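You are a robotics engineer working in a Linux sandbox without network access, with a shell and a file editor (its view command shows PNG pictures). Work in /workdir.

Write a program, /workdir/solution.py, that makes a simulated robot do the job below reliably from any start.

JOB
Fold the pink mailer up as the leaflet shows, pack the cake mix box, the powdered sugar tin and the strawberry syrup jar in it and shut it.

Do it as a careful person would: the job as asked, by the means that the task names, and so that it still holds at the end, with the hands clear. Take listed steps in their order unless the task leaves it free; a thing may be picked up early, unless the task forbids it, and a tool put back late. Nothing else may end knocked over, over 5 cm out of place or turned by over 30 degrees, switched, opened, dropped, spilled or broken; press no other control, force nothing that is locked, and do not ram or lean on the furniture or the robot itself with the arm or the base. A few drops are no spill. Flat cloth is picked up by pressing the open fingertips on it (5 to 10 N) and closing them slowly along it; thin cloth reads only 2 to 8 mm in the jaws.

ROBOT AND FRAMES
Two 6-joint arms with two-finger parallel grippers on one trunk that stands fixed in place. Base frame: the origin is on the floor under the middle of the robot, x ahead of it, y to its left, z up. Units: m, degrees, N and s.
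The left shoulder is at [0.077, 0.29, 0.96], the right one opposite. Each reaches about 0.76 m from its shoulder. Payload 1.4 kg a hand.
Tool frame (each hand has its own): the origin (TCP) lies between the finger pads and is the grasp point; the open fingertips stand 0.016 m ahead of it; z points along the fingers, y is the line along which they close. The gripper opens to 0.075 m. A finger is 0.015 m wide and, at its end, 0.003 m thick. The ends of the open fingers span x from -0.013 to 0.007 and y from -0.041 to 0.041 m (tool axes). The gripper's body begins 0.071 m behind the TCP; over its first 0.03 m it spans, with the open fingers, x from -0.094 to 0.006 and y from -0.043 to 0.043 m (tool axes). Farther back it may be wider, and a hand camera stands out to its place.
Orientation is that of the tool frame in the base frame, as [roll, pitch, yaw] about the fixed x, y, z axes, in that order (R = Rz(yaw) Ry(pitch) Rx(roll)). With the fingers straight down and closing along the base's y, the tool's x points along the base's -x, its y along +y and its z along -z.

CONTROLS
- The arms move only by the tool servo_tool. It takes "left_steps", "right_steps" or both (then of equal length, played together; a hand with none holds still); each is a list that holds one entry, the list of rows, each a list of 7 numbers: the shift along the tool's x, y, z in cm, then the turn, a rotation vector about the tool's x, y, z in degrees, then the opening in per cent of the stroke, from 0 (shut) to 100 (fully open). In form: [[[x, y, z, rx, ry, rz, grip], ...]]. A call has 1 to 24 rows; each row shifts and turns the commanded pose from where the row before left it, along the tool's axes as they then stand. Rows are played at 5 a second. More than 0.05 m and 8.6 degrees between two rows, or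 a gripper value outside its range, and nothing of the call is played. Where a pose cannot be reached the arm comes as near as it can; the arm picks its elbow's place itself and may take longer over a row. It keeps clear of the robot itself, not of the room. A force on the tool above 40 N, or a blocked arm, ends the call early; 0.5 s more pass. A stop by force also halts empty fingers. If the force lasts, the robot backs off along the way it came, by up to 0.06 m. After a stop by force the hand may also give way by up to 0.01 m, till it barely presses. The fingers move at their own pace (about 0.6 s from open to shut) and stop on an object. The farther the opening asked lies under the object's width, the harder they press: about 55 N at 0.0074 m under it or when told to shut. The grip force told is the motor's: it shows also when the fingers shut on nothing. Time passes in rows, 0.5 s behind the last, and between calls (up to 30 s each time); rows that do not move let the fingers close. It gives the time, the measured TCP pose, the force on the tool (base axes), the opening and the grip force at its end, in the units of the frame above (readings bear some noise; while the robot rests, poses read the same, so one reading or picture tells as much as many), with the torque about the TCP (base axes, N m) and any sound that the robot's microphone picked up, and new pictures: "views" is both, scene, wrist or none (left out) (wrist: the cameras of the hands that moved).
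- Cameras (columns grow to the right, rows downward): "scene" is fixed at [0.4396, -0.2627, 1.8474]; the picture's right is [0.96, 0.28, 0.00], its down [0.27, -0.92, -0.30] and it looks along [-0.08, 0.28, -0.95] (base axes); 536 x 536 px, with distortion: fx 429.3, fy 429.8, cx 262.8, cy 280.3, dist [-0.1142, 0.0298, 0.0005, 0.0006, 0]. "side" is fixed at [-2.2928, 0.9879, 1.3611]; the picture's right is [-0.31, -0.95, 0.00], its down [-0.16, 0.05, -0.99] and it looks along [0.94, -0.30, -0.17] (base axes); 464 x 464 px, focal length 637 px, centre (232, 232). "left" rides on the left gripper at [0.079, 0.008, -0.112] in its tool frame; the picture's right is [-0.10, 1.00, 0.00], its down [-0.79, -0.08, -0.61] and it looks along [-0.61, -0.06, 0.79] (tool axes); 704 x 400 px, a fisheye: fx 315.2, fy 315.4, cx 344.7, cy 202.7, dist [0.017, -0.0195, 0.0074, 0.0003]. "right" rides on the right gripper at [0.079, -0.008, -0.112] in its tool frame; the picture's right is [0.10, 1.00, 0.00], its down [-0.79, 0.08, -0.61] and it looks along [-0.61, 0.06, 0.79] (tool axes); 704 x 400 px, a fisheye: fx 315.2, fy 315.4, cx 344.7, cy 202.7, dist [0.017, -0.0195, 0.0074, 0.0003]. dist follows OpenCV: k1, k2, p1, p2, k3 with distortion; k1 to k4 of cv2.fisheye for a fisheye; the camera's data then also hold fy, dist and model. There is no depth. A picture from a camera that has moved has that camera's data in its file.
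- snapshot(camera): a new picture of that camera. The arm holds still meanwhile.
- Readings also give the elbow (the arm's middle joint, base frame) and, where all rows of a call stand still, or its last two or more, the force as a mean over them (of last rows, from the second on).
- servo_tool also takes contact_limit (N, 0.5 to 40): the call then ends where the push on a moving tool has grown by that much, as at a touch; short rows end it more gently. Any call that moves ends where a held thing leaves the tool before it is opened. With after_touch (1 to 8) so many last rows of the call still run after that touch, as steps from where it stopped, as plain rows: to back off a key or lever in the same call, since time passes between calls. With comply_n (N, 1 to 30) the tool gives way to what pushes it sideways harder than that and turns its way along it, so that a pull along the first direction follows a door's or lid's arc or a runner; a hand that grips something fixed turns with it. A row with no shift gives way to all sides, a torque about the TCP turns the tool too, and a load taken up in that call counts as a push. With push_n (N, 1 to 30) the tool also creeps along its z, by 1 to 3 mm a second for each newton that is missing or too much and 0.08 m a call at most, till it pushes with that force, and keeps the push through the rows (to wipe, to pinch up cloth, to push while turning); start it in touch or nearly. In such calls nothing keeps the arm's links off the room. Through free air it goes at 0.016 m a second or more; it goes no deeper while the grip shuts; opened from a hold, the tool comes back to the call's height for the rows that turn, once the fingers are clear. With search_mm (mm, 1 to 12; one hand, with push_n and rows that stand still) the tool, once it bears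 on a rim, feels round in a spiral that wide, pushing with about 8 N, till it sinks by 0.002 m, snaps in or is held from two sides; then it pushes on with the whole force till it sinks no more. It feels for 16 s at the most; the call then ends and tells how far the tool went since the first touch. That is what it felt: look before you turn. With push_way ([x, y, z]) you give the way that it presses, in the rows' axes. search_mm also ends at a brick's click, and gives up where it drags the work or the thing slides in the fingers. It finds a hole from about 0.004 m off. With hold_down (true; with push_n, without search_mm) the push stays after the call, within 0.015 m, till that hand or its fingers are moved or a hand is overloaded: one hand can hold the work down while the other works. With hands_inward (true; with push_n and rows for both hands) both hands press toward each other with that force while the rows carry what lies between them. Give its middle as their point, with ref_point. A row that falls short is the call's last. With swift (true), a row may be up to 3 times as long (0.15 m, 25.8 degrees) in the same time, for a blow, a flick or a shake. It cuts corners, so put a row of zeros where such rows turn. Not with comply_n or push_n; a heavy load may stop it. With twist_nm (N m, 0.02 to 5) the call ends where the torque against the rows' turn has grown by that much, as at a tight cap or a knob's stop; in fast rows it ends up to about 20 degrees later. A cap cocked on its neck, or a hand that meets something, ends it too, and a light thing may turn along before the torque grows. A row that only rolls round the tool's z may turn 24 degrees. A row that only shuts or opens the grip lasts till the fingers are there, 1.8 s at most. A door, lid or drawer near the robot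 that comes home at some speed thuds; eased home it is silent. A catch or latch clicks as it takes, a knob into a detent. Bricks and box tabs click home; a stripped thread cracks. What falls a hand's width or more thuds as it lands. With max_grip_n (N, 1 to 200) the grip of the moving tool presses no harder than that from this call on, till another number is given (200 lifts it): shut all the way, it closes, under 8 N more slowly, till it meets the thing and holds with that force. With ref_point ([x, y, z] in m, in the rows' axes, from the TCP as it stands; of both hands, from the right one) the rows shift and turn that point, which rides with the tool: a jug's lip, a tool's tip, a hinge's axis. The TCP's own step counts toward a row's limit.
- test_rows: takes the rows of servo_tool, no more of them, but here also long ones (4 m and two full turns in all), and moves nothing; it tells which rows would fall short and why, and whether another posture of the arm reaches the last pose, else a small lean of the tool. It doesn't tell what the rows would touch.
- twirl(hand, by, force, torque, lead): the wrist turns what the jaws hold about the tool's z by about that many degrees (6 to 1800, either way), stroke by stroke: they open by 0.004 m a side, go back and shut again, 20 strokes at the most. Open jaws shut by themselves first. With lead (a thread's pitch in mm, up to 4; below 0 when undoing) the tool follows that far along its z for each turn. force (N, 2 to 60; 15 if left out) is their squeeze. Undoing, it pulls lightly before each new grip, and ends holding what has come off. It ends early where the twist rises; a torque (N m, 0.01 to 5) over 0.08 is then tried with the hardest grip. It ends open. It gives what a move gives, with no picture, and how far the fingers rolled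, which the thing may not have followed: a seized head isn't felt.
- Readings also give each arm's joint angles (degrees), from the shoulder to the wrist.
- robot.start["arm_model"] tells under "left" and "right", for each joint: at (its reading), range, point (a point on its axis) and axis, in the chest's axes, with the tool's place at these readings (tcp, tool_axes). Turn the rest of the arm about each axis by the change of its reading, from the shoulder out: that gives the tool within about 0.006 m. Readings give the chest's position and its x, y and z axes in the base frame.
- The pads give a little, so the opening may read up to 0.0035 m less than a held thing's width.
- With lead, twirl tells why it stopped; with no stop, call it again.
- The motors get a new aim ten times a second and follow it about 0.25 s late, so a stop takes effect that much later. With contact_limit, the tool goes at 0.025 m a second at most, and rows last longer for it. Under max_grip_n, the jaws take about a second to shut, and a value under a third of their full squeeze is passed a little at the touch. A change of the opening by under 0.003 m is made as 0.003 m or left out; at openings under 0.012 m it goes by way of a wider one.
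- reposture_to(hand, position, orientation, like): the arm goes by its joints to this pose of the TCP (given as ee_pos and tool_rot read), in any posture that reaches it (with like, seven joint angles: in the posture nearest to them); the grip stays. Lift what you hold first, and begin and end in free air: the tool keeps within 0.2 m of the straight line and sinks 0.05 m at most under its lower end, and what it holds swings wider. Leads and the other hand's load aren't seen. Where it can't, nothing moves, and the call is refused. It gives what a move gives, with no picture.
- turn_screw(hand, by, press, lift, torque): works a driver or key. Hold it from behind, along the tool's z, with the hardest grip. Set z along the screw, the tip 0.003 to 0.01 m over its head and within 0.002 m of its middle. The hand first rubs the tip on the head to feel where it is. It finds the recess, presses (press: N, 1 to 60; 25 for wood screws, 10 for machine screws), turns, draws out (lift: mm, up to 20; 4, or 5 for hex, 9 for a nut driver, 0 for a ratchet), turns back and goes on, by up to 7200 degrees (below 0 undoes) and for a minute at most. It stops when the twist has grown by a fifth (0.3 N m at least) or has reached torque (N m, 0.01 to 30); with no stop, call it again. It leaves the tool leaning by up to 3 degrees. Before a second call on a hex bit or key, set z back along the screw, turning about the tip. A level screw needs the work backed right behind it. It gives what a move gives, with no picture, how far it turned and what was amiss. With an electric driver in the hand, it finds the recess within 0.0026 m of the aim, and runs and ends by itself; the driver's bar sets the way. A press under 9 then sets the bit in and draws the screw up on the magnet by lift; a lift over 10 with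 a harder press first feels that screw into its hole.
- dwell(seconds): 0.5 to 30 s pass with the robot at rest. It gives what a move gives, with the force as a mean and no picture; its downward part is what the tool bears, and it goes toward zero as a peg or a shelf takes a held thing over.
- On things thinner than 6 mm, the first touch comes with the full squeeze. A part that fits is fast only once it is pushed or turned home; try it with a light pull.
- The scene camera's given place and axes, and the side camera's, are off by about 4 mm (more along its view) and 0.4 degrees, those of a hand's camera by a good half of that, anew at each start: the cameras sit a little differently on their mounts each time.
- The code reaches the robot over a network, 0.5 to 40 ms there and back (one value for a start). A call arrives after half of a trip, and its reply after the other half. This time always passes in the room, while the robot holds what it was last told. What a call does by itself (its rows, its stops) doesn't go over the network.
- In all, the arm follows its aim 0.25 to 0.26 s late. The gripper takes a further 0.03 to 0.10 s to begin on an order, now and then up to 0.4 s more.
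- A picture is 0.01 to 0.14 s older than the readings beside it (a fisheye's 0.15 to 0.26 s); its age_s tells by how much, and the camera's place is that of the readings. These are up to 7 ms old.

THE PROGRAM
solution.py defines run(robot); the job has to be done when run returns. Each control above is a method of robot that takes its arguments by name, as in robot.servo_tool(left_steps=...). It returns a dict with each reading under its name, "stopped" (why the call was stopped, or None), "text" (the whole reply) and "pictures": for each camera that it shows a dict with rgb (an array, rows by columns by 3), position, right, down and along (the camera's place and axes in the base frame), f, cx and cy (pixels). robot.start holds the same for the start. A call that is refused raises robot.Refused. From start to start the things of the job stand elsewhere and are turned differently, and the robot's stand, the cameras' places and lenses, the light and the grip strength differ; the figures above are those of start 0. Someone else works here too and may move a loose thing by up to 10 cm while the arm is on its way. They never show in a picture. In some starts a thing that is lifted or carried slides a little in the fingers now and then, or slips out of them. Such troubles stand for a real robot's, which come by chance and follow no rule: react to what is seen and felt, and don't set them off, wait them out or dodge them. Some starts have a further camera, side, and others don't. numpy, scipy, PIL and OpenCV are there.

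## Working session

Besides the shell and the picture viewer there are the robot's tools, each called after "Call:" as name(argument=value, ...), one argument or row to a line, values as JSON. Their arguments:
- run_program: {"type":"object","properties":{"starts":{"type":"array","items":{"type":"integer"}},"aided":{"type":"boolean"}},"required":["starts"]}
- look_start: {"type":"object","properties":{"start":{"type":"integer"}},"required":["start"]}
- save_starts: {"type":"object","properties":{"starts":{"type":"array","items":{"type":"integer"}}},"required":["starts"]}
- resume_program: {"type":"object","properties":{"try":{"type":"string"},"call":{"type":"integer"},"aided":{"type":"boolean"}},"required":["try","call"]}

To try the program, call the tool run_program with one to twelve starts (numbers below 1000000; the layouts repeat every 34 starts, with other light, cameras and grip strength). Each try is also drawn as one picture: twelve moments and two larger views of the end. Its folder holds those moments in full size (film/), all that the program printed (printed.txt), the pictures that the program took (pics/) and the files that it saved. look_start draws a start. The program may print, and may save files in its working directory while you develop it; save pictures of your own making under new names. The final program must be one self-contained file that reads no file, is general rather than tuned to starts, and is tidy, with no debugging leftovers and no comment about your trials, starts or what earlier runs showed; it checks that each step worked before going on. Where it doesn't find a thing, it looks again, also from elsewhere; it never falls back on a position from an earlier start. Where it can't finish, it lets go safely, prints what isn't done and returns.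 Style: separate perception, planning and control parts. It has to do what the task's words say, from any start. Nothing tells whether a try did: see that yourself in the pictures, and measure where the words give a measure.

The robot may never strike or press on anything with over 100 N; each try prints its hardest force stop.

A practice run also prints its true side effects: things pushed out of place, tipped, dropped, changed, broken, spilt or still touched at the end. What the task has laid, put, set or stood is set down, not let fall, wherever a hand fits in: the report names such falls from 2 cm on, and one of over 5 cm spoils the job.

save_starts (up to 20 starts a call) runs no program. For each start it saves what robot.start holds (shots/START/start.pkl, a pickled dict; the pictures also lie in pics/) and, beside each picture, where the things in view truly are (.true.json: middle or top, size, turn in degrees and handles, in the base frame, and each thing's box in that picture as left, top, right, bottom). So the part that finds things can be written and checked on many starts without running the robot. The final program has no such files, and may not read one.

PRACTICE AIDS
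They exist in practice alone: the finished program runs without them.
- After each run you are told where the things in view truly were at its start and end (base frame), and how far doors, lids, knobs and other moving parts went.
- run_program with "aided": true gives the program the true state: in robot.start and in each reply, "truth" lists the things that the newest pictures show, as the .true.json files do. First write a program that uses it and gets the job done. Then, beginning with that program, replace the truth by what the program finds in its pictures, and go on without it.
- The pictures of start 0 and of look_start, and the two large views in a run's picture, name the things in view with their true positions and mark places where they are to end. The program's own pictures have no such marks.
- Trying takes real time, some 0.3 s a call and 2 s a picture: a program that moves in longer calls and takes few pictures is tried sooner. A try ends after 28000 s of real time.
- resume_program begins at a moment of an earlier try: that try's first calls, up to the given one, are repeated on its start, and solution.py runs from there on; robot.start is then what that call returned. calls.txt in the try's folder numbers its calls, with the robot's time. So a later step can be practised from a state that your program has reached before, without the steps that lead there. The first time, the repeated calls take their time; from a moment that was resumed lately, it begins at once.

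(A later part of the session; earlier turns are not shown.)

Call:
run_program(
  starts=[244,247,251,252,255,257,260,261,262,263,265,266],
  aided=true,
)

```text
start 244: the program ran to its end; ended at 1017 s after 1042 calls; force stops 0; side effects: none; picture: runs/094_start244/film.png
truly, at the start (base frame, m): pink mailer middle [0.278, 0.197, 0.741], turned -61.0 degrees; cake mix box middle [0.654, -0.024, 0.766], turned -37.0 degrees; pink mailer inside top [0.282, 0.199, 0.743], turned -61.0 degrees; powdered sugar tin middle [0.585, -0.083, 0.766], turned -52.0 degrees; strawberry syrup jar middle [0.555, -0.166, 0.773], turned -40.0 degrees; pink mailer back wall middle [0.369, 0.247, 0.741], turned to -0.0 degrees (shut 90.0, open 0.0); pink mailer left back ear middle [0.303, 0.364, 0.741], turned to 0.0 degrees (shut 90.0, open 0.0); pink mailer left outer wall middle [0.209, 0.324, 0.741], turned to 0.0 degrees (shut 90.0, open 0.0); pink mailer lid middle [0.458, 0.295, 0.741], turned to 0.0 degrees (shut 90.0, open 0.0); pink mailer right back ear middle [0.432, 0.127, 0.741], turned to 0.0 degrees (shut 90.0, open 0.0); pink mailer front wall middle [0.188, 0.148, 0.741], turned to 0.0 degrees (shut 90.0, open 0.0); pink mailer right outer wall middle [0.347, 0.07, 0.741], turned to 0.0 degrees (shut 90.0, open 0.0); pink mailer left wall top middle [0.189, 0.359, 0.741], turned to 0.0 degrees (shut 90.0, open 0.0); pink mailer left lid wing middle [0.398, 0.405, 0.741], turned to 0.0 degrees (shut 90.0, open 0.0); pink mailer left front ear middle [0.124, 0.267, 0.741], turned to -0.0 degrees (shut 90.0, open 0.0); pink mailer right lid wing middle [0.518, 0.186, 0.741], turned to 0.0 degrees (shut 90.0, open 0.0)
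truly, at the end (base frame, m): pink mailer middle [0.377, 0.093, 0.741], turned -87.0 degrees; cake mix box middle [0.379, 0.125, 0.757], turned -177.0 degrees; pink mailer inside top [0.381, 0.093, 0.743], turned -87.0 degrees; powdered sugar tin middle [0.406, 0.061, 0.757], turned -68.0 degrees; strawberry syrup jar middle [0.346, 0.053, 0.764], turned -16.0 degrees; pink mailer left wall top middle [0.372, 0.198, 0.814], turned to 93.1 degrees (shut 90.0, open 0.0); pink mailer left outer wall middle [0.372, 0.202, 0.778], turned to 89.6 degrees (shut 90.0, open 0.0); pink mailer left lid wing middle [0.373, 0.19, 0.785], turned to 90.8 degrees (shut 90.0, open 0.0); pink mailer left inner wall middle [0.372, 0.194, 0.778], turned to 86.4 degrees (shut 90.0, open 0.0); pink mailer left back ear middle [0.408, 0.2, 0.776], turned to 89.6 degrees (shut 90.0, open 0.0); pink mailer lid middle [0.377, 0.093, 0.812], turned to 91.0 degrees (shut 90.0, open 0.0); pink mailer front wall middle [0.31, 0.09, 0.778], turned to 89.3 degrees (shut 90.0, open 0.0); pink mailer tuck flap middle [0.313, 0.09, 0.777], turned to 88.7 degrees (shut 90.0, open 0.0); pink mailer back wall middle [0.443, 0.096, 0.778], turned to 91.0 degrees (shut 90.0, open 0.0); mailer leaflet middle [0.592, 0.578, 0.873], turned -44.0 degrees
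truly, parts that move: pink mailer back wall turns from 90 (shut) to 0 (open) degrees: -0 at the start, -0.1 to 92 on the way, 91 at the end; pink mailer left back ear turns from 90 (shut) to 0 (open) degrees: 0 at the start, 0 to 167.2 on the way, 89.6 at the end; pink mailer left outer wall turns from 90 (shut) to 0 (open) degrees: 0 at the start, 0 to 90.4 on the way, 89.6 at the end; pink mailer lid turns from 90 (shut) to 0 (open) degrees: 0 at the start, -6.7 to 91 on the way, 91 at the end; pink mailer right back ear turns from 90 (shut) to 0 (open) degrees: 0 at the start, 0 to 169.9 on the way, 89.6 at the end; pink mailer front wall turns from 90 (shut) to 0 (open) degrees: 0 at the start, 0 to 155.2 on the way, 89.3 at the end; pink mailer right outer wall turns from 90 (shut) to 0 (open) degrees: 0 at the start, 0 to 90.4 on the way, 89.7 at the end; pink mailer left wall top turns from 90 (shut) to 0 (open) degrees: 0 at the start, -0.4 to 98.3 on the way, 93.1 at the end

start 247: the program ran to its end; ended at 39 s after 32 calls; force stops 0; side effects: none; picture: runs/094_start247/film.png
truly, at the start (base frame, m): pink mailer middle [0.295, 0.187, 0.741], turned -71.0 degrees; cake mix box middle [0.608, -0.085, 0.766], turned 146.0 degrees; pink mailer inside top [0.299, 0.188, 0.743], turned -71.0 degrees; powdered sugar tin middle [0.674, -0.022, 0.766], turned 131.0 degrees; strawberry syrup jar middle [0.7, 0.062, 0.773], turned 143.0 degrees; pink mailer left back ear middle [0.347, 0.347, 0.741], turned to 0.0 degrees (shut 90.0, open 0.0); pink mailer back wall middle [0.392, 0.22, 0.741], turned to -0.0 degrees (shut 90.0, open 0.0); pink mailer left outer wall middle [0.248, 0.324, 0.741], turned to 0.0 degrees (shut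 90.0, open 0.0); pink mailer left lid wing middle [0.448, 0.371, 0.741], turned to 0.0 degrees (shut 90.0, open 0.0); pink mailer left wall top middle [0.235, 0.361, 0.741], turned to 0.0 degrees (shut 90.0, open 0.0); pink mailer lid middle [0.488, 0.253, 0.741], turned to 0.0 degrees (shut 90.0, open 0.0); pink mailer left inner wall middle [0.222, 0.399, 0.741], turned to 0.0 degrees (shut 90.0, open 0.0); pink mailer left front ear middle [0.155, 0.281, 0.741], turned to -0.0 degrees (shut 90.0, open 0.0); pink mailer front wall middle [0.198, 0.153, 0.741], turned to 0.0 degrees (shut 90.0, open 0.0); pink mailer right back ear middle [0.435, 0.092, 0.741], turned to 0.0 degrees (shut 90.0, open 0.0); pink mailer right outer wall middle [0.342, 0.05, 0.741], turned to 0.0 degrees (shut 90.0, open 0.0)
truly, at the end (base frame, m): pink mailer middle [0.295, 0.187, 0.741], turned -71.0 degrees; cake mix box middle [0.608, -0.085, 0.766], turned 146.0 degrees; pink mailer inside top [0.299, 0.188, 0.743], turned -71.0 degrees; powdered sugar tin middle [0.674, -0.022, 0.766], turned 131.0 degrees; strawberry syrup jar middle [0.7, 0.062, 0.773], turned 143.0 degrees; pink mailer left inner wall middle [0.222, 0.399, 0.741], turned to 0.0 degrees (shut 90.0, open 0.0); pink mailer left wall top middle [0.235, 0.361, 0.741], turned to 0.0 degrees (shut 90.0, open 0.0); pink mailer left outer wall middle [0.248, 0.324, 0.741], turned to 0.0 degrees (shut 90.0, open 0.0); pink mailer left back ear middle [0.347, 0.347, 0.741], turned to 0.0 degrees (shut 90.0, open 0.0); pink mailer left front ear middle [0.155, 0.281, 0.741], turned to -0.0 degrees (shut 90.0, open 0.0); pink mailer left lid wing middle [0.448, 0.371, 0.741], turned to 0.0 degrees (shut 90.0, open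 0.0); pink mailer back wall middle [0.392, 0.22, 0.741], turned to -0.0 degrees (shut 90.0, open 0.0); pink mailer front wall middle [0.198, 0.153, 0.741], turned to 0.0 degrees (shut 90.0, open 0.0); pink mailer lid middle [0.488, 0.253, 0.741], turned to 0.0 degrees (shut 90.0, open 0.0); mailer leaflet middle [0.595, 0.518, 0.873], turned -39.0 degrees; pink mailer tuck flap middle [0.581, 0.285, 0.741], turned to -0.0 degrees (shut 90.0, open 0.0)
truly, parts that move: pink mailer left back ear turns from 90 (shut) to 0 (open) degrees: 0 at the start, 0 to 0 on the way, 0 at the end; pink mailer back wall turns from 90 (shut) to 0 (open) degrees: -0 at the start, -0 to -0 on the way, -0 at the end; pink mailer left outer wall turns from 90 (shut) to 0 (open) degrees: 0 at the start, 0 to 0 on the way, 0 at the end; pink mailer left lid wing turns from 90 (shut) to 0 (open) degrees: 0 at the start, 0 to 0 on the way, 0 at the end; pink mailer left wall top turns from 90 (shut) to 0 (open) degrees: 0 at the start, 0 to 0 on the way, 0 at the end; pink mailer lid turns from 90 (shut) to 0 (open) degrees: 0 at the start, 0 to 0 on the way, 0 at the end; pink mailer left inner wall turns from 90 (shut) to 0 (open) degrees: 0 at the start, 0 to 0 on the way, 0 at the end; pink mailer left front ear turns from 90 (shut) to 0 (open) degrees: -0 at the start, -0 to -0 on the way, -0 at the end

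start 251: the program ran to its end; ended at 1042 s after 1078 calls; force stops 0; side effects: none; picture: runs/094_start251/film.png
truly, at the start (base frame, m): pink mailer middle [0.332, 0.172, 0.741], turned -31.0 degrees; cake mix box middle [0.543, -0.098, 0.766], turned 128.0 degrees; pink mailer inside top [0.334, 0.175, 0.743], turned -31.0 degrees; powdered sugar tin middle [0.625, -0.059, 0.766], turned 113.0 degrees; strawberry syrup jar middle [0.676, 0.014, 0.773], turned 125.0 degrees; pink mailer back wall middle [0.386, 0.26, 0.741], turned to -0.0 degrees (shut 90.0, open 0.0); pink mailer front wall middle [0.279, 0.084, 0.741], turned to 0.0 degrees (shut 90.0, open 0.0); pink mailer left outer wall middle [0.208, 0.247, 0.741], turned to 0.0 degrees (shut 90.0, open 0.0); pink mailer left back ear middle [0.27, 0.329, 0.741], turned to 0.0 degrees (shut 90.0, open 0.0); pink mailer right outer wall middle [0.456, 0.096, 0.741], turned to 0.0 degrees (shut 90.0, open 0.0); pink mailer right back ear middle [0.5, 0.188, 0.741], turned to 0.0 degrees (shut 90.0, open 0.0); pink mailer left wall top middle [0.174, 0.268, 0.741], turned to 0.0 degrees (shut 90.0, open 0.0); pink mailer lid middle [0.439, 0.346, 0.741], turned to 0.0 degrees (shut 90.0, open 0.0); pink mailer left front ear middle [0.164, 0.155, 0.741], turned to -0.0 degrees (shut 90.0, open 0.0); pink mailer right front ear middle [0.395, 0.014, 0.741], turned to -0.0 degrees (shut 90.0, open 0.0); pink mailer right wall top middle [0.49, 0.075, 0.741], turned to 0.0 degrees (shut 90.0, open 0.0)
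truly, at the end (base frame, m): pink mailer middle [0.369, 0.134, 0.741], turned -88.0 degrees; cake mix box middle [0.373, 0.166, 0.757], turned -178.0 degrees; pink mailer inside top [0.373, 0.134, 0.743], turned -88.0 degrees; powdered sugar tin middle [0.404, 0.098, 0.757], turned 151.0 degrees; strawberry syrup jar middle [0.345, 0.096, 0.764], turned 79.0 degrees; pink mailer left wall top middle [0.366, 0.239, 0.814], turned to 93.4 degrees (shut 90.0, open 0.0); pink mailer left front ear middle [0.329, 0.238, 0.777], turned to 89.6 degrees (shut 90.0, open 0.0); pink mailer left outer wall middle [0.366, 0.243, 0.778], turned to 89.6 degrees (shut 90.0, open 0.0); pink mailer left lid wing middle [0.366, 0.23, 0.785], turned to 91.8 degrees (shut 90.0, open 0.0); pink mailer left inner wall middle [0.366, 0.236, 0.778], turned to 86.0 degrees (shut 90.0, open 0.0); pink mailer left back ear middle [0.401, 0.24, 0.776], turned to 89.6 degrees (shut 90.0, open 0.0); pink mailer lid middle [0.369, 0.134, 0.812], turned to 90.9 degrees (shut 90.0, open 0.0); pink mailer front wall middle [0.302, 0.132, 0.778], turned to 89.3 degrees (shut 90.0, open 0.0); pink mailer tuck flap middle [0.305, 0.132, 0.777], turned to 88.7 degrees (shut 90.0, open 0.0); pink mailer back wall middle [0.434, 0.136, 0.778], turned to 91.0 degrees (shut 90.0, open 0.0); pink mailer right wall top middle [0.371, 0.029, 0.815], turned to 78.5 degrees (shut 90.0, open 0.0)
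truly, parts that move: pink mailer back wall turns from 90 (shut) to 0 (open) degrees: -0 at the start, -0.1 to 92 on the way, 91 at the end; pink mailer front wall turns from 90 (shut) to 0 (open) degrees: 0 at the start, 0 to 160.4 on the way, 89.3 at the end; pink mailer left outer wall turns from 90 (shut) to 0 (open) degrees: 0 at the start, 0 to 90.3 on the way, 89.6 at the end; pink mailer left back ear turns from 90 (shut) to 0 (open) degrees: 0 at the start, 0 to 166.8 on the way, 89.6 at the end; pink mailer right outer wall turns from 90 (shut) to 0 (open) degrees: 0 at the start, 0 to 90.4 on the way, 89.7 at the end; pink mailer right back ear turns from 90 (shut) to 0 (open) degrees: 0 at the start, 0 to 167.1 on the way, 89.6 at the end; pink mailer left wall top turns from 90 (shut) to 0 (open) degrees: 0 at the start, -0.2 to 98.1 on the way, 93.4 at the end; pink mailer lid turns from 90 (shut) to 0 (open) degrees: 0 at the start, -5.3 to 91 on the way, 90.9 at the end

start 252: the program ran to its end; ended at 1017 s after 1088 calls; force stops 0; side effects: none; picture: runs/094_start252/film.png
truly, at the start (base frame, m): pink mailer middle [0.386, 0.169, 0.741], turned -80.0 degrees; cake mix box middle [0.723, -0.099, 0.766], turned -87.0 degrees; pink mailer inside top [0.39, 0.17, 0.743], turned -80.0 degrees; powdered sugar tin middle [0.633, -0.084, 0.766], turned -102.0 degrees; strawberry syrup jar middle [0.55, -0.114, 0.773], turned -90.0 degrees; pink mailer front wall middle [0.284, 0.151, 0.741], turned to 0.0 degrees (shut 90.0, open 0.0); pink mailer left front ear middle [0.262, 0.284, 0.741], turned to -0.0 degrees (shut 90.0, open 0.0); pink mailer right front ear middle [0.309, 0.018, 0.741], turned to -0.0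 degrees (shut 90.0, open 0.0); pink mailer left outer wall middle [0.36, 0.312, 0.741], turned to 0.0 degrees (shut 90.0, open 0.0); pink mailer right outer wall middle [0.411, 0.026, 0.741], turned to 0.0 degrees (shut 90.0, open 0.0); pink mailer back wall middle [0.487, 0.187, 0.741], turned to -0.0 degrees (shut 90.0, open 0.0); pink mailer left wall top middle [0.353, 0.351, 0.741], turned to 0.0 degrees (shut 90.0, open 0.0); pink mailer right wall top middle [0.418, -0.013, 0.741], turned to 0.0 degrees (shut 90.0, open 0.0); pink mailer left back ear middle [0.462, 0.32, 0.741], turned to 0.0 degrees (shut 90.0, open 0.0); pink mailer left inner wall middle [0.346, 0.39, 0.741], turned to 0.0 degrees (shut 90.0, open 0.0); pink mailer right back ear middle [0.509, 0.054, 0.741], turned to 0.0 degrees (shut 90.0, open 0.0)
truly, at the end (base frame, m): pink mailer middle [0.366, 0.066, 0.741], turned -87.0 degrees; cake mix box middle [0.365, 0.102, 0.757], turned -177.0 degrees; pink mailer inside top [0.37, 0.066, 0.743], turned -87.0 degrees; powdered sugar tin middle [0.398, 0.035, 0.757], turned -128.0 degrees; strawberry syrup jar middle [0.34, 0.032, 0.764], turned -174.0 degrees; pink mailer left wall top middle [0.361, 0.171, 0.814], turned to 93.6 degrees (shut 90.0, open 0.0); pink mailer left front ear middle [0.324, 0.169, 0.777], turned to 89.6 degrees (shut 90.0, open 0.0); pink mailer left outer wall middle [0.361, 0.174, 0.778], turned to 89.6 degrees (shut 90.0, open 0.0); pink mailer left lid wing middle [0.362, 0.162, 0.785], turned to 91.6 degrees (shut 90.0, open 0.0); pink mailer left inner wall middle [0.361, 0.167, 0.778], turned to 85.8 degrees (shut 90.0, open 0.0); pink mailer left back ear middle [0.396, 0.173, 0.776], turned to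 89.6 degrees (shut 90.0, open 0.0); pink mailer lid middle [0.367, 0.066, 0.812], turned to 91.0 degrees (shut 90.0, open 0.0); pink mailer front wall middle [0.3, 0.062, 0.778], turned to 89.3 degrees (shut 90.0, open 0.0); pink mailer tuck flap middle [0.303, 0.062, 0.777], turned to 88.7 degrees (shut 90.0, open 0.0); pink mailer right wall top middle [0.372, -0.039, 0.815], turned to 88.4 degrees (shut 90.0, open 0.0); mailer leaflet middle [0.609, 0.548, 0.873], turned -51.0 degrees
truly, parts that move: pink mailer front wall turns from 90 (shut) to 0 (open) degrees: 0 at the start, 0 to 154.3 on the way, 89.3 at the end; pink mailer left front ear turns from 90 (shut) to 0 (open) degrees: -0 at the start, -46.5 to 172 on the way, 89.6 at the end; pink mailer right front ear turns from 90 (shut) to 0 (open) degrees: -0 at the start, -46.5 to 172 on the way, 89.6 at the end; pink mailer left outer wall turns from 90 (shut) to 0 (open) degrees: 0 at the start, 0 to 90.4 on the way, 89.6 at the end; pink mailer right outer wall turns from 90 (shut) to 0 (open) degrees: 0 at the start, -0.1 to 90.5 on the way, 89.6 at the end; pink mailer back wall turns from 90 (shut) to 0 (open) degrees: -0 at the start, -0.2 to 92 on the way, 91.1 at the end; pink mailer left wall top turns from 90 (shut) to 0 (open) degrees: 0 at the start, -0.2 to 98 on the way, 93.6 at the end; pink mailer right wall top turns from 90 (shut) to 0 (open) degrees: 0 at the start, -2.7 to 97.8 on the way, 88.4 at the end

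start 255: the program ran to its end; ended at 1024 s after 1088 calls; force stops 0; side effects: none; picture: runs/094_start255/film.png
truly, at the start (base frame, m): pink mailer middle [0.308, 0.098, 0.741], turned -67.0 degrees; cake mix box middle [0.693, -0.195, 0.766], turned 166.0 degrees; pink mailer inside top [0.312, 0.1, 0.743], turned -67.0 degrees; powdered sugar tin middle [0.733, -0.113, 0.766], turned 151.0 degrees; strawberry syrup jar middle [0.729, -0.025, 0.773], turned 163.0 degrees; pink mailer right front ear middle [0.266, -0.065, 0.741], turned to -0.0 degrees (shut 90.0, open 0.0); pink mailer right inner wall middle [0.394, -0.108, 0.741], turned to 0.0 degrees (shut 90.0, open 0.0); pink mailer right wall top middle [0.379, -0.072, 0.741], turned to 0.0 degrees (shut 90.0, open 0.0); pink mailer front wall middle [0.213, 0.059, 0.741], turned to 0.0 degrees (shut 90.0, open 0.0); pink mailer right outer wall middle [0.364, -0.035, 0.741], turned to 0.0 degrees (shut 90.0, open 0.0); pink mailer left front ear middle [0.162, 0.184, 0.741], turned to -0.0 degrees (shut 90.0, open 0.0); pink mailer left outer wall middle [0.252, 0.232, 0.741], turned to 0.0 degrees (shut 90.0, open 0.0); pink mailer back wall middle [0.403, 0.138, 0.741], turned to -0.0 degrees (shut 90.0, open 0.0); pink mailer left wall top middle [0.237, 0.269, 0.741], turned to 0.0 degrees (shut 90.0, open 0.0); pink mailer left back ear middle [0.35, 0.262, 0.741], turned to 0.0 degrees (shut 90.0, open 0.0); pink mailer right back ear middle [0.454, 0.013, 0.741], turned to 0.0 degrees (shut 90.0, open 0.0)
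truly, at the end (base frame, m): pink mailer middle [0.379, 0.06, 0.741], turned -89.0 degrees; cake mix box middle [0.384, 0.094, 0.757], turned -178.0 degrees; pink mailer inside top [0.383, 0.06, 0.743], turned -89.0 degrees; powdered sugar tin middle [0.41, 0.027, 0.757], turned 130.0 degrees; strawberry syrup jar middle [0.348, 0.023, 0.764], turned -159.0 degrees; pink mailer left wall top middle [0.378, 0.165, 0.815], turned to 81.3 degrees (shut 90.0, open 0.0); pink mailer left front ear middle [0.341, 0.165, 0.777], turned to 89.6 degrees (shut 90.0, open 0.0); pink mailer left outer wall middle [0.377, 0.169, 0.778], turned to 89.7 degrees (shut 90.0, open 0.0); pink mailer left lid wing middle [0.378, 0.157, 0.785], turned to 89.2 degrees (shut 90.0, open 0.0); pink mailer left inner wall middle [0.378, 0.161, 0.78], turned to 98.1 degrees (shut 90.0, open 0.0); pink mailer left back ear middle [0.413, 0.166, 0.776], turned to 89.6 degrees (shut 90.0, open 0.0); dish towel middle [0.094, 0.657, 0.769], its own corners [[0.218, 0.674, 0.741], [0.069, 0.629, 0.741], [-0.003, 0.54, 0.747], [0.17, 0.721, 0.786]], 16% lying open; pink mailer lid middle [0.379, 0.06, 0.812], turned to 91.0 degrees (shut 90.0, open 0.0); pink mailer front wall middle [0.312, 0.059, 0.778], turned to 89.3 degrees (shut 90.0, open 0.0); pink mailer tuck flap middle [0.315, 0.059, 0.777], turned to 88.7 degrees (shut 90.0, open 0.0); pink mailer right wall top middle [0.38, -0.045, 0.815], turned to 80.8 degrees (shut 90.0, open 0.0)
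truly, parts that move: pink mailer right front ear turns from 90 (shut) to 0 (open) degrees: -0 at the start, -36 to 172 on the way, 89.6 at the end; pink mailer right inner wall turns from 90 (shut) to 0 (open) degrees: 0 at the start, 0 to 128.4 on the way, 98.5 at the end; pink mailer right wall top turns from 90 (shut) to 0 (open) degrees: 0 at the start, -0.1 to 82.7 on the way, 80.8 at the end; pink mailer front wall turns from 90 (shut) to 0 (open) degrees: 0 at the start, 0 to 152.4 on the way, 89.3 at the end; pink mailer right outer wall turns from 90 (shut) to 0 (open) degrees: 0 at the start, 0 to 90.5 on the way, 89.7 at the end; pink mailer left front ear turns from 90 (shut) to 0 (open) degrees: -0 at the start, -36 to 172 on the way, 89.6 at the end; pink mailer left outer wall turns from 90 (shut) to 0 (open) degrees: 0 at the start, 0 to 90.3 on the way, 89.7 at the end; pink mailer back wall turns from 90 (shut) to 0 (open) degrees: -0 at the start, -0.1 to 92 on the way, 91 at the end

start 257: the program ran to its end; ended at 1063 s after 1104 calls; force stops 0; side effects: none; picture: runs/094_start257/film.png
truly, at the start (base frame, m): pink mailer middle [0.376, 0.181, 0.741], turned -23.0 degrees; cake mix box middle [0.696, -0.214, 0.766], turned 168.0 degrees; pink mailer inside top [0.378, 0.184, 0.743], turned -23.0 degrees; powdered sugar tin middle [0.733, -0.131, 0.766], turned 153.0 degrees; strawberry syrup jar middle [0.725, -0.043, 0.773], turned 165.0 degrees; pink mailer front wall middle [0.337, 0.086, 0.741], turned to 0.0 degrees (shut 90.0, open 0.0); pink mailer left front ear middle [0.212, 0.139, 0.741], turned to -0.0 degrees (shut 90.0, open 0.0); pink mailer left outer wall middle [0.243, 0.237, 0.741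], turned to 0.0 degrees (shut 90.0, open 0.0); pink mailer left wall top middle [0.206, 0.252, 0.741], turned to 0.0 degrees (shut 90.0, open 0.0); pink mailer back wall middle [0.416, 0.276, 0.741], turned to -0.0 degrees (shut 90.0, open 0.0); pink mailer left inner wall middle [0.17, 0.268, 0.741], turned to 0.0 degrees (shut 90.0, open 0.0); pink mailer left back ear middle [0.291, 0.327, 0.741], turned to 0.0 degrees (shut 90.0, open 0.0); pink mailer right front ear middle [0.461, 0.035, 0.741], turned to -0.0 degrees (shut 90.0, open 0.0); pink mailer right outer wall middle [0.51, 0.125, 0.741], turned to 0.0 degrees (shut 90.0, open 0.0); pink mailer right wall top middle [0.547, 0.109, 0.741], turned to 0.0 degrees (shut 90.0, open 0.0); pink mailer right back ear middle [0.54, 0.222, 0.741], turned to 0.0 degrees (shut 90.0, open 0.0)
truly, at the end (base frame, m): pink mailer middle [0.399, 0.104, 0.741], turned -87.0 degrees; cake mix box middle [0.398, 0.136, 0.757], turned -177.0 degrees; pink mailer inside top [0.403, 0.104, 0.743], turned -87.0 degrees; powdered sugar tin middle [0.434, 0.071, 0.757], turned 116.0 degrees; strawberry syrup jar middle [0.37, 0.061, 0.764], turned 138.0 degrees; pink mailer left wall top middle [0.393, 0.209, 0.815], turned to 81.2 degrees (shut 90.0, open 0.0); pink mailer left front ear middle [0.357, 0.207, 0.777], turned to 89.6 degrees (shut 90.0, open 0.0); pink mailer left outer wall middle [0.393, 0.212, 0.778], turned to 89.7 degrees (shut 90.0, open 0.0); pink mailer left inner wall middle [0.394, 0.205, 0.78], turned to 98.1 degrees (shut 90.0, open 0.0); pink mailer left lid wing middle [0.395, 0.199, 0.785], turned to 93.2 degrees (shut 90.0, open 0.0); pink mailer lid middle [0.399, 0.104, 0.812], turned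 to 91.0 degrees (shut 90.0, open 0.0); pink mailer front wall middle [0.332, 0.1, 0.778], turned to 89.3 degrees (shut 90.0, open 0.0); pink mailer tuck flap middle [0.335, 0.1, 0.777], turned to 88.7 degrees (shut 90.0, open 0.0); dish towel middle [0.129, 0.692, 0.769], its own corners [[0.254, 0.71, 0.741], [0.104, 0.664, 0.741], [0.032, 0.575, 0.747], [0.205, 0.756, 0.786]], 16% lying open; pink mailer back wall middle [0.465, 0.107, 0.778], turned to 91.0 degrees (shut 90.0, open 0.0)
truly, parts that move: pink mailer front wall turns from 90 (shut) to 0 (open) degrees: 0 at the start, 0 to 151.7 on the way, 89.3 at the end; pink mailer left front ear turns from 90 (shut) to 0 (open) degrees: -0 at the start, -33.9 to 171.3 on the way, 89.6 at the end; pink mailer left outer wall turns from 90 (shut) to 0 (open) degrees: 0 at the start, 0 to 90.4 on the way, 89.7 at the end; pink mailer left wall top turns from 90 (shut) to 0 (open) degrees: 0 at the start, -0.2 to 98.1 on the way, 81.2 at the end; pink mailer back wall turns from 90 (shut) to 0 (open) degrees: -0 at the start, -0.1 to 92 on the way, 91 at the end; pink mailer left inner wall turns from 90 (shut) to 0 (open) degrees: 0 at the start, 0 to 110.7 on the way, 98.1 at the end; pink mailer left back ear turns from 90 (shut) to 0 (open) degrees: 0 at the start, 0 to 164.5 on the way, 89.6 at the end; pink mailer right front ear turns from 90 (shut) to 0 (open) degrees: -0 at the start, -33.9 to 172 on the way, 89.6 at the end

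start 260: the program ran to its end; ended at 800 s after 882 calls; force stops 0; side effects: none; picture: runs/094_start260/film.png
truly, at the start (base frame, m): pink mailer middle [0.404, 0.204, 0.741], turned -93.0 degrees; cake mix box middle [0.551, -0.144, 0.766], turned 13.0 degrees; pink mailer inside top [0.408, 0.204, 0.743], turned -93.0 degrees; powdered sugar tin middle [0.552, -0.235, 0.766], turned -2.0 degrees; strawberry syrup jar middle [0.596, -0.311, 0.773], turned 10.0 degrees; pink mailer right front ear middle [0.295, 0.075, 0.741], turned to -0.0 degrees (shut 90.0, open 0.0); pink mailer right outer wall middle [0.396, 0.06, 0.741], turned to 0.0 degrees (shut 90.0, open 0.0); pink mailer right wall top middle [0.394, 0.02, 0.741], turned to 0.0 degrees (shut 90.0, open 0.0); pink mailer front wall middle [0.301, 0.21, 0.741], turned to 0.0 degrees (shut 90.0, open 0.0); pink mailer right inner wall middle [0.392, -0.019, 0.741], turned to 0.0 degrees (shut 90.0, open 0.0); pink mailer right back ear middle [0.498, 0.064, 0.741], turned to 0.0 degrees (shut 90.0, open 0.0); pink mailer back wall middle [0.507, 0.199, 0.741], turned to -0.0 degrees (shut 90.0, open 0.0); pink mailer left front ear middle [0.31, 0.345, 0.741], turned to -0.0 degrees (shut 90.0, open 0.0); pink mailer left outer wall middle [0.412, 0.349, 0.741], turned to 0.0 degrees (shut 90.0, open 0.0); small goods board middle [0.566, -0.227, 0.746], turned 10.0 degrees; pink mailer right lid wing middle [0.602, 0.069, 0.741], turned to 0.0 degrees (shut 90.0, open 0.0)
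truly, at the end (base frame, m): pink mailer middle [0.371, 0.091, 0.741], turned -88.0 degrees; cake mix box middle [0.367, 0.124, 0.757], turned 3.0 degrees; pink mailer inside top [0.375, 0.091, 0.743], turned -88.0 degrees; powdered sugar tin middle [0.403, 0.07, 0.757], turned 72.0 degrees; strawberry syrup jar middle [0.341, 0.06, 0.764], turned 64.0 degrees; pink mailer left wall top middle [0.367, 0.196, 0.814], turned to 93.7 degrees (shut 90.0, open 0.0); pink mailer left front ear middle [0.33, 0.195, 0.777], turned to 89.6 degrees (shut 90.0, open 0.0); pink mailer left outer wall middle [0.367, 0.2, 0.778], turned to 89.6 degrees (shut 90.0, open 0.0); pink mailer left lid wing middle [0.368, 0.188, 0.785], turned to 90.4 degrees (shut 90.0, open 0.0); pink mailer left inner wall middle [0.367, 0.192, 0.778], turned to 85.7 degrees (shut 90.0, open 0.0); pink mailer left back ear middle [0.403, 0.197, 0.776], turned to 89.6 degrees (shut 90.0, open 0.0); pink mailer lid middle [0.371, 0.091, 0.812], turned to 91.0 degrees (shut 90.0, open 0.0); pink mailer front wall middle [0.304, 0.089, 0.778], turned to 89.3 degrees (shut 90.0, open 0.0); pink mailer tuck flap middle [0.307, 0.089, 0.777], turned to 88.7 degrees (shut 90.0, open 0.0); pink mailer back wall middle [0.436, 0.093, 0.778], turned to 91.0 degrees (shut 90.0, open 0.0); small goods board middle [0.566, -0.227, 0.746], turned 10.0 degrees
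truly, parts that move: pink mailer right front ear turns from 90 (shut) to 0 (open) degrees: -0 at the start, -35.1 to 172 on the way, 89.6 at the end; pink mailer right outer wall turns from 90 (shut) to 0 (open) degrees: 0 at the start, -0.2 to 90.4 on the way, 89.6 at the end; pink mailer right wall top turns from 90 (shut) to 0 (open) degrees: 0 at the start, -2.1 to 97.9 on the way, 92.2 at the end; pink mailer front wall turns from 90 (shut) to 0 (open) degrees: 0 at the start, 0 to 151.7 on the way, 89.3 at the end; pink mailer right inner wall turns from 90 (shut) to 0 (open) degrees: 0 at the start, 0 to 109.7 on the way, 87.2 at the end; pink mailer right back ear turns from 90 (shut) to 0 (open) degrees: 0 at the start, 0 to 172 on the way, 89.6 at the end; pink mailer back wall turns from 90 (shut) to 0 (open) degrees: -0 at the start, -0.1 to 91.8 on the way, 91 at the end; pink mailer left front ear turns from 90 (shut) to 0 (open) degrees: -0 at the start, -35.1 to 172 on the way, 89.6 at the end

start 261: the program ran to its end; ended at 1076 s after 1324 calls; force stops 0; side effects: none; picture: runs/094_start261/film.png
truly, at the start (base frame, m): pink mailer middle [0.419, 0.13, 0.741], turned -23.0 degrees; cake mix box middle [0.644, -0.18, 0.766], turned 62.0 degrees; pink mailer inside top [0.421, 0.133, 0.743], turned -23.0 degrees; powdered sugar tin middle [0.714, -0.239, 0.766], turned 47.0 degrees; strawberry syrup jar middle [0.8, -0.256, 0.773], turned 59.0 degrees; pink mailer left front ear middle [0.255, 0.089, 0.741], turned to -0.0 degrees (shut 90.0, open 0.0); pink mailer front wall middle [0.379, 0.035, 0.741], turned to 0.0 degrees (shut 90.0, open 0.0); pink mailer left outer wall middle [0.286, 0.186, 0.741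], turned to 0.0 degrees (shut 90.0, open 0.0); pink mailer left wall top middle [0.249, 0.202, 0.741], turned to 0.0 degrees (shut 90.0, open 0.0); pink mailer left inner wall middle [0.213, 0.217, 0.741], turned to 0.0 degrees (shut 90.0, open 0.0); pink mailer left back ear middle [0.335, 0.276, 0.741], turned to 0.0 degrees (shut 90.0, open 0.0); pink mailer right front ear middle [0.504, -0.017, 0.741], turned to -0.0 degrees (shut 90.0, open 0.0); pink mailer back wall middle [0.46, 0.225, 0.741], turned to -0.0 degrees (shut 90.0, open 0.0); pink mailer right outer wall middle [0.553, 0.073, 0.741], turned to 0.0 degrees (shut 90.0, open 0.0); pink mailer right wall top middle [0.589, 0.057, 0.741], turned to 0.0 degrees (shut 90.0, open 0.0); pink mailer left lid wing middle [0.385, 0.367, 0.741], turned to 0.0 degrees (shut 90.0, open 0.0)
truly, at the end (base frame, m): pink mailer middle [0.404, 0.09, 0.741], turned -92.0 degrees; cake mix box middle [0.407, 0.128, 0.757], turned -1.0 degrees; pink mailer inside top [0.408, 0.09, 0.743], turned -92.0 degrees; powdered sugar tin middle [0.433, 0.06, 0.757], turned 48.0 degrees; strawberry syrup jar middle [0.802, -0.257, 0.773], turned 60.0 degrees; pink mailer left wall top middle [0.407, 0.196, 0.814], turned to 93.9 degrees (shut 90.0, open 0.0); pink mailer left lid wing middle [0.476, 0.213, 0.88], turned to 0.1 degrees (shut 90.0, open 0.0); pink mailer left front ear middle [0.37, 0.197, 0.777], turned to 89.6 degrees (shut 90.0, open 0.0); pink mailer left outer wall middle [0.407, 0.199, 0.778], turned to 89.6 degrees (shut 90.0, open 0.0); pink mailer left inner wall middle [0.407, 0.192, 0.778], turned to 85.6 degrees (shut 90.0, open 0.0); dish towel middle [0.165, 0.657, 0.769], its own corners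 [[0.289, 0.674, 0.741], [0.14, 0.629, 0.741], [0.067, 0.54, 0.747], [0.24, 0.721, 0.786]], 16% lying open; pink mailer left back ear middle [0.444, 0.194, 0.777], turned to 89.6 degrees (shut 90.0, open 0.0); pink mailer tuck flap middle [0.475, 0.088, 0.977], turned to -0.0 degrees (shut 90.0, open 0.0); pink mailer front wall middle [0.337, 0.092, 0.778], turned to 89.0 degrees (shut 90.0, open 0.0); pink mailer lid middle [0.473, 0.089, 0.879], turned to -0.0 degrees (shut 90.0, open 0.0); pink mailer right lid wing middle [0.469, -0.036, 0.88], turned to 0.2 degrees (shut 90.0, open 0.0)
truly, parts that move: pink mailer left front ear turns from 90 (shut) to 0 (open) degrees: -0 at the start, -43.2 to 172 on the way, 89.6 at the end; pink mailer front wall turns from 90 (shut) to 0 (open) degrees: 0 at the start, 0 to 154.2 on the way, 89 at the end; pink mailer left outer wall turns from 90 (shut) to 0 (open) degrees: 0 at the start, 0 to 90.4 on the way, 89.6 at the end; pink mailer left wall top turns from 90 (shut) to 0 (open) degrees: 0 at the start, -2.5 to 98.2 on the way, 93.9 at the end; pink mailer left inner wall turns from 90 (shut) to 0 (open) degrees: 0 at the start, 0 to 107.7 on the way, 85.6 at the end; pink mailer left back ear turns from 90 (shut) to 0 (open) degrees: 0 at the start, 0 to 167.5 on the way, 89.6 at the end; pink mailer right front ear turns from 90 (shut) to 0 (open) degrees: -0 at the start, -43.2 to 171.4 on the way, 89.6 at the end; pink mailer back wall turns from 90 (shut) to 0 (open) degrees: -0 at the start, -0.1 to 91.9 on the way, 88.9 at the end

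start 262: the program ran to its end; ended at 1005 s after 1051 calls; force stops 0; side effects: none; picture: runs/094_start262/film.png
truly, at the start (base frame, m): pink mailer middle [0.32, 0.041, 0.741], turned -39.0 degrees; cake mix box middle [0.758, -0.232, 0.766], turned -103.0 degrees; pink mailer inside top [0.322, 0.044, 0.743], turned -39.0 degrees; powdered sugar tin middle [0.676, -0.193, 0.766], turned -118.0 degrees; strawberry syrup jar middle [0.588, -0.2, 0.773], turned -106.0 degrees; pink mailer right front ear middle [0.361, -0.123, 0.741], turned to -0.0 degrees (shut 90.0, open 0.0); pink mailer back wall middle [0.385, 0.121, 0.741], turned to -0.0 degrees (shut 90.0, open 0.0); pink mailer left outer wall middle [0.207, 0.132, 0.741], turned to 0.0 degrees (shut 90.0, open 0.0); pink mailer front wall middle [0.255, -0.039, 0.741], turned to 0.0 degrees (shut 90.0, open 0.0); pink mailer left back ear middle [0.279, 0.205, 0.741], turned to 0.0 degrees (shut 90.0, open 0.0); pink mailer right wall top middle [0.463, -0.075, 0.741], turned to 0.0 degrees (shut 90.0, open 0.0); pink mailer right outer wall middle [0.432, -0.05, 0.741], turned to 0.0 degrees (shut 90.0, open 0.0); pink mailer left wall top middle [0.176, 0.157, 0.741], turned to 0.0 degrees (shut 90.0, open 0.0); pink mailer right inner wall middle [0.494, -0.1, 0.741], turned to 0.0 degrees (shut 90.0, open 0.0); pink mailer right back ear middle [0.489, 0.035, 0.741], turned to 0.0 degrees (shut 90.0, open 0.0); pink mailer left front ear middle [0.151, 0.047, 0.741], turned to -0.0 degrees (shut 90.0, open 0.0)
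truly, at the end (base frame, m): pink mailer middle [0.378, 0.094, 0.741], turned -91.0 degrees; cake mix box middle [0.38, 0.128, 0.757], turned 179.0 degrees; powdered sugar tin middle [0.407, 0.063, 0.757], turned -112.0 degrees; strawberry syrup jar middle [0.347, 0.054, 0.764], turned -61.0 degrees; pink mailer left wall top middle [0.379, 0.199, 0.814], turned to 93.5 degrees (shut 90.0, open 0.0); pink mailer left front ear middle [0.343, 0.2, 0.777], turned to 89.6 degrees (shut 90.0, open 0.0); pink mailer left outer wall middle [0.379, 0.203, 0.778], turned to 89.6 degrees (shut 90.0, open 0.0); pink mailer left lid wing middle [0.38, 0.191, 0.785], turned to 90.6 degrees (shut 90.0, open 0.0); pink mailer left inner wall middle [0.379, 0.196, 0.778], turned to 86.0 degrees (shut 90.0, open 0.0); pink mailer left back ear middle [0.415, 0.199, 0.776], turned to 89.6 degrees (shut 90.0, open 0.0); dish towel middle [0.094, 0.657, 0.769], its own corners [[0.218, 0.674, 0.741], [0.069, 0.629, 0.741], [-0.003, 0.54, 0.747], [0.17, 0.721, 0.786]], 16% lying open; pink mailer lid middle [0.378, 0.094, 0.812], turned to 91.0 degrees (shut 90.0, open 0.0); pink mailer front wall middle [0.311, 0.095, 0.778], turned to 89.3 degrees (shut 90.0, open 0.0); pink mailer tuck flap middle [0.314, 0.095, 0.777], turned to 88.7 degrees (shut 90.0, open 0.0); mailer leaflet middle [0.632, 0.444, 0.873], turned -44.0 degrees; pink mailer back wall middle [0.444, 0.093, 0.778], turned to 91.0 degrees (shut 90.0, open 0.0)
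truly, parts that move: pink mailer right front ear turns from 90 (shut) to 0 (open) degrees: -0 at the start, -45.3 to 172 on the way, 89.6 at the end; pink mailer back wall turns from 90 (shut) to 0 (open) degrees: -0 at the start, -0.1 to 92.1 on the way, 91 at the end; pink mailer left outer wall turns from 90 (shut) to 0 (open) degrees: 0 at the start, 0 to 90.3 on the way, 89.6 at the end; pink mailer front wall turns from 90 (shut) to 0 (open) degrees: 0 at the start, 0 to 155.8 on the way, 89.3 at the end; pink mailer left back ear turns from 90 (shut) to 0 (open) degrees: 0 at the start, 0 to 165.3 on the way, 89.6 at the end; pink mailer right wall top turns from 90 (shut) to 0 (open) degrees: 0 at the start, -0.4 to 98.4 on the way, 80 at the end; pink mailer right outer wall turns from 90 (shut) to 0 (open) degrees: 0 at the start, 0 to 90.4 on the way, 89.7 at the end; pink mailer left wall top turns from 90 (shut) to 0 (open) degrees: 0 at the start, -0.4 to 98.2 on the way, 93.5 at the end

start 263: the program ran to its end; ended at 35 s after 30 calls; force stops 0; side effects: none; picture: runs/094_start263/film.png
truly, at the start (base frame, m): pink mailer middle [0.276, 0.188, 0.741], turned -11.0 degrees; cake mix box middle [0.64, -0.011, 0.766], turned -29.0 degrees; pink mailer inside top [0.277, 0.192, 0.743], turned -11.0 degrees; powdered sugar tin middle [0.579, -0.079, 0.766], turned -44.0 degrees; strawberry syrup jar middle [0.56, -0.165, 0.773], turned -32.0 degrees; pink mailer right front ear middle [0.389, 0.062, 0.741], turned to -0.0 degrees (shut 90.0, open 0.0); pink mailer front wall middle [0.257, 0.087, 0.741], turned to 0.0 degrees (shut 90.0, open 0.0); pink mailer back wall middle [0.296, 0.289, 0.741], turned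 to -0.0 degrees (shut 90.0, open 0.0); pink mailer right outer wall middle [0.419, 0.16, 0.741], turned to 0.0 degrees (shut 90.0, open 0.0); pink mailer left outer wall middle [0.134, 0.216, 0.741], turned to 0.0 degrees (shut 90.0, open 0.0); pink mailer left front ear middle [0.124, 0.114, 0.741], turned to -0.0 degrees (shut 90.0, open 0.0); pink mailer right back ear middle [0.428, 0.262, 0.741], turned to 0.0 degrees (shut 90.0, open 0.0); pink mailer left back ear middle [0.163, 0.314, 0.741], turned to 0.0 degrees (shut 90.0, open 0.0); pink mailer right wall top middle [0.458, 0.153, 0.741], turned to 0.0 degrees (shut 90.0, open 0.0); pink mailer lid middle [0.315, 0.389, 0.741], turned to 0.0 degrees (shut 90.0, open 0.0); pink mailer right inner wall middle [0.496, 0.145, 0.741], turned to 0.0 degrees (shut 90.0, open 0.0)
truly, at the end (base frame, m): pink mailer middle [0.276, 0.188, 0.741], turned -11.0 degrees; cake mix box middle [0.64, -0.011, 0.766], turned -29.0 degrees; pink mailer inside top [0.277, 0.192, 0.743], turned -11.0 degrees; powdered sugar tin middle [0.579, -0.079, 0.766], turned -44.0 degrees; strawberry syrup jar middle [0.56, -0.165, 0.773], turned -32.0 degrees; pink mailer left lid wing middle [0.193, 0.413, 0.741], turned to 0.0 degrees (shut 90.0, open 0.0); pink mailer lid middle [0.315, 0.389, 0.741], turned to 0.0 degrees (shut 90.0, open 0.0); pink mailer left back ear middle [0.163, 0.314, 0.741], turned to 0.0 degrees (shut 90.0, open 0.0); pink mailer back wall middle [0.296, 0.289, 0.741], turned to -0.0 degrees (shut 90.0, open 0.0); pink mailer tuck flap middle [0.334, 0.485, 0.741], turned to -0.0 degrees (shut 90.0, open 0.0); pink mailer right lid wing middle [0.438, 0.366, 0.741], turned to 0.0 degrees (shut 90.0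, open 0.0); pink mailer left outer wall middle [0.134, 0.216, 0.741], turned to 0.0 degrees (shut 90.0, open 0.0); pink mailer right back ear middle [0.428, 0.262, 0.741], turned to 0.0 degrees (shut 90.0, open 0.0); pink mailer right outer wall middle [0.419, 0.16, 0.741], turned to 0.0 degrees (shut 90.0, open 0.0); mailer leaflet middle [0.58, 0.525, 0.873], turned -56.0 degrees; pink mailer front wall middle [0.257, 0.087, 0.741], turned to 0.0 degrees (shut 90.0, open 0.0)
truly, parts that move: pink mailer right front ear turns from 90 (shut) to 0 (open) degrees: -0 at the start, -0 to -0 on the way, -0 at the end; pink mailer front wall turns from 90 (shut) to 0 (open) degrees: 0 at the start, 0 to 0 on the way, 0 at the end; pink mailer back wall turns from 90 (shut) to 0 (open) degrees: -0 at the start, -0 to -0 on the way, -0 at the end; pink mailer right outer wall turns from 90 (shut) to 0 (open) degrees: 0 at the start, 0 to 0 on the way, 0 at the end; pink mailer left outer wall turns from 90 (shut) to 0 (open) degrees: 0 at the start, 0 to 0 on the way, 0 at the end; pink mailer left front ear turns from 90 (shut) to 0 (open) degrees: -0 at the start, -0 to -0 on the way, -0 at the end; pink mailer right back ear turns from 90 (shut) to 0 (open) degrees: 0 at the start, 0 to 0 on the way, 0 at the end; pink mailer left back ear turns from 90 (shut) to 0 (open) degrees: 0 at the start, 0 to 0 on the way, 0 at the end

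start 265: the program ran to its end; ended at 1133 s after 1179 calls; force stops 0; side effects: none; picture: runs/094_start265/film.png
truly, at the start (base frame, m): pink mailer middle [0.422, 0.25, 0.741], turned -120.0 degrees; cake mix box middle [0.393, -0.156, 0.766], turned 32.0 degrees; pink mailer inside top [0.425, 0.248, 0.743], turned -120.0 degrees; powdered sugar tin middle [0.423, -0.242, 0.766], turned 17.0 degrees; strawberry syrup jar middle [0.489, -0.3, 0.773], turned 29.0 degrees; pink mailer right outer wall middle [0.349, 0.124, 0.741], turned to 0.0 degrees (shut 90.0, open 0.0); pink mailer right front ear middle [0.266, 0.183, 0.741], turned to -0.0 degrees (shut 90.0, open 0.0); pink mailer right wall top middle [0.329, 0.089, 0.741], turned to 0.0 degrees (shut 90.0, open 0.0); pink mailer front wall middle [0.333, 0.301, 0.741], turned to 0.0 degrees (shut 90.0, open 0.0); pink mailer right inner wall middle [0.31, 0.055, 0.741], turned to 0.0 degrees (shut 90.0, open 0.0); pink mailer right back ear middle [0.442, 0.082, 0.741], turned to 0.0 degrees (shut 90.0, open 0.0); pink mailer back wall middle [0.511, 0.198, 0.741], turned to -0.0 degrees (shut 90.0, open 0.0); small goods board middle [0.433, -0.23, 0.746], turned 29.0 degrees; pink mailer left front ear middle [0.401, 0.417, 0.741], turned to -0.0 degrees (shut 90.0, open 0.0); pink mailer left outer wall middle [0.494, 0.375, 0.741], turned to 0.0 degrees (shut 90.0, open 0.0); pink mailer right lid wing middle [0.537, 0.039, 0.741], turned to 0.0 degrees (shut 90.0, open 0.0)
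truly, at the end (base frame, m): pink mailer middle [0.366, 0.101, 0.741], turned -86.0 degrees; cake mix box middle [0.366, 0.134, 0.757], turned 4.0 degrees; pink mailer inside top [0.37, 0.101, 0.743], turned -86.0 degrees; powdered sugar tin middle [0.397, 0.068, 0.757], turned -4.0 degrees; strawberry syrup jar middle [0.336, 0.059, 0.764], turned 105.0 degrees; pink mailer left wall top middle [0.359, 0.205, 0.815], turned to 79.3 degrees (shut 90.0, open 0.0); pink mailer left front ear middle [0.322, 0.203, 0.777], turned to 89.6 degrees (shut 90.0, open 0.0); pink mailer left outer wall middle [0.358, 0.209, 0.778], turned to 89.7 degrees (shut 90.0, open 0.0); pink mailer left inner wall middle [0.359, 0.202, 0.78], turned to 100.1 degrees (shut 90.0, open 0.0); pink mailer left lid wing middle [0.36, 0.197, 0.785], turned to 91.3 degrees (shut 90.0, open 0.0); pink mailer left back ear middle [0.394, 0.208, 0.776], turned to 89.6 degrees (shut 90.0, open 0.0); small goods board middle [0.433, -0.23, 0.746], turned 29.0 degrees; pink mailer lid middle [0.366, 0.101, 0.812], turned to 91.0 degrees (shut 90.0, open 0.0); pink mailer front wall middle [0.299, 0.096, 0.778], turned to 89.3 degrees (shut 90.0, open 0.0); pink mailer tuck flap middle [0.302, 0.096, 0.777], turned to 88.7 degrees (shut 90.0, open 0.0); pink mailer back wall middle [0.431, 0.105, 0.778], turned to 91.0 degrees (shut 90.0, open 0.0)
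truly, parts that move: pink mailer right outer wall turns from 90 (shut) to 0 (open) degrees: 0 at the start, 0 to 90.4 on the way, 89.7 at the end; pink mailer right front ear turns from 90 (shut) to 0 (open) degrees: -0 at the start, -33.1 to 171.8 on the way, 89.6 at the end; pink mailer right wall top turns from 90 (shut) to 0 (open) degrees: 0 at the start, -0.6 to 99.1 on the way, 80.6 at the end; pink mailer front wall turns from 90 (shut) to 0 (open) degrees: 0 at the start, 0 to 151.3 on the way, 89.3 at the end; pink mailer right inner wall turns from 90 (shut) to 0 (open) degrees: 0 at the start, 0 to 114.8 on the way, 98.8 at the end; pink mailer right back ear turns from 90 (shut) to 0 (open) degrees: 0 at the start, 0 to 171.1 on the way, 89.6 at the end; pink mailer back wall turns from 90 (shut) to 0 (open) degrees: -0 at the start, -0.2 to 91.1 on the way, 91 at the end; pink mailer left front ear turns from 90 (shut) to 0 (open) degrees: -0 at the start, -33.1 to 171.8 on the way, 89.6 at the end

start 266: the program ran to its end; ended at 1170 s after 1245 calls; force stops 0; side effects: none; picture: runs/094_start266/film.png
truly, at the start (base frame, m): pink mailer middle [0.364, 0.195, 0.741], turned -72.0 degrees; cake mix box middle [0.721, -0.126, 0.766], turned -109.0 degrees; pink mailer inside top [0.367, 0.196, 0.743], turned -72.0 degrees; powdered sugar tin middle [0.643, -0.078, 0.766], turned -124.0 degrees; strawberry syrup jar middle [0.555, -0.075, 0.773], turned -112.0 degrees; pink mailer front wall middle [0.266, 0.164, 0.741], turned to 0.0 degrees (shut 90.0, open 0.0); pink mailer right front ear middle [0.307, 0.035, 0.741], turned to -0.0 degrees (shut 90.0, open 0.0); pink mailer right outer wall middle [0.407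, 0.057, 0.741], turned to 0.0 degrees (shut 90.0, open 0.0); pink mailer left front ear middle [0.226, 0.293, 0.741], turned to -0.0 degrees (shut 90.0, open 0.0); pink mailer back wall middle [0.462, 0.226, 0.741], turned to -0.0 degrees (shut 90.0, open 0.0); pink mailer left outer wall middle [0.32, 0.333, 0.741], turned to 0.0 degrees (shut 90.0, open 0.0); pink mailer right wall top middle [0.419, 0.018, 0.741], turned to 0.0 degrees (shut 90.0, open 0.0); pink mailer right back ear middle [0.501, 0.097, 0.741], turned to 0.0 degrees (shut 90.0, open 0.0); pink mailer left wall top middle [0.308, 0.371, 0.741], turned to 0.0 degrees (shut 90.0, open 0.0); pink mailer right inner wall middle [0.431, -0.019, 0.741], turned to 0.0 degrees (shut 90.0, open 0.0); pink mailer left back ear middle [0.42, 0.354, 0.741], turned to 0.0 degrees (shut 90.0, open 0.0)
truly, at the end (base frame, m): pink mailer middle [0.373, 0.12, 0.741], turned -90.0 degrees; cake mix box middle [0.382, 0.152, 0.757], turned 179.0 degrees; pink mailer inside top [0.377, 0.12, 0.743], turned -90.0 degrees; powdered sugar tin middle [0.403, 0.09, 0.757], turned -112.0 degrees; strawberry syrup jar middle [0.342, 0.08, 0.764], turned 137.0 degrees; pink mailer left wall top middle [0.374, 0.225, 0.815], turned to 80.4 degrees (shut 90.0, open 0.0); pink mailer left outer wall middle [0.374, 0.229, 0.778], turned to 89.7 degrees (shut 90.0, open 0.0); pink mailer left lid wing middle [0.374, 0.217, 0.785], turned to 90.2 degrees (shut 90.0, open 0.0); pink mailer left inner wall middle [0.374, 0.221, 0.78], turned to 98.9 degrees (shut 90.0, open 0.0); pink mailer left back ear middle [0.409, 0.225, 0.776], turned to 89.6 degrees (shut 90.0, open 0.0); pink mailer lid middle [0.373, 0.12, 0.812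], turned to 91.0 degrees (shut 90.0, open 0.0); pink mailer front wall middle [0.306, 0.121, 0.778], turned to 89.3 degrees (shut 90.0, open 0.0); pink mailer tuck flap middle [0.309, 0.121, 0.777], turned to 88.7 degrees (shut 90.0, open 0.0); pink mailer back wall middle [0.439, 0.12, 0.778], turned to 91.0 degrees (shut 90.0, open 0.0); pink mailer right wall top middle [0.372, 0.015, 0.815], turned to 80.4 degrees (shut 90.0, open 0.0); pink mailer right lid wing middle [0.373, 0.024, 0.785], turned to 92.3 degrees (shut 90.0, open 0.0)
truly, parts that move: pink mailer front wall turns from 90 (shut) to 0 (open) degrees: 0 at the start, 0 to 159.3 on the way, 89.3 at the end; pink mailer right front ear turns from 90 (shut) to 0 (open) degrees: -0 at the start, -69.2 to 172 on the way, 89.6 at the end; pink mailer right outer wall turns from 90 (shut) to 0 (open) degrees: 0 at the start, 0 to 90.4 on the way, 89.7 at the end; pink mailer left front ear turns from 90 (shut) to 0 (open) degrees: -0 at the start, -69.2 to 172 on the way, 89.6 at the end; pink mailer back wall turns from 90 (shut) to 0 (open) degrees: -0 at the start, -0.1 to 92 on the way, 91 at the end; pink mailer left outer wall turns from 90 (shut) to 0 (open) degrees: 0 at the start, 0 to 90.4 on the way, 89.7 at the end; pink mailer right wall top turns from 90 (shut) to 0 (open) degrees: 0 at the start, -0.4 to 98.1 on the way, 80.4 at the end; pink mailer right back ear turns from 90 (shut) to 0 (open) degrees: 0 at the start, 0 to 169.6 on the way, 89.6 at the end
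```

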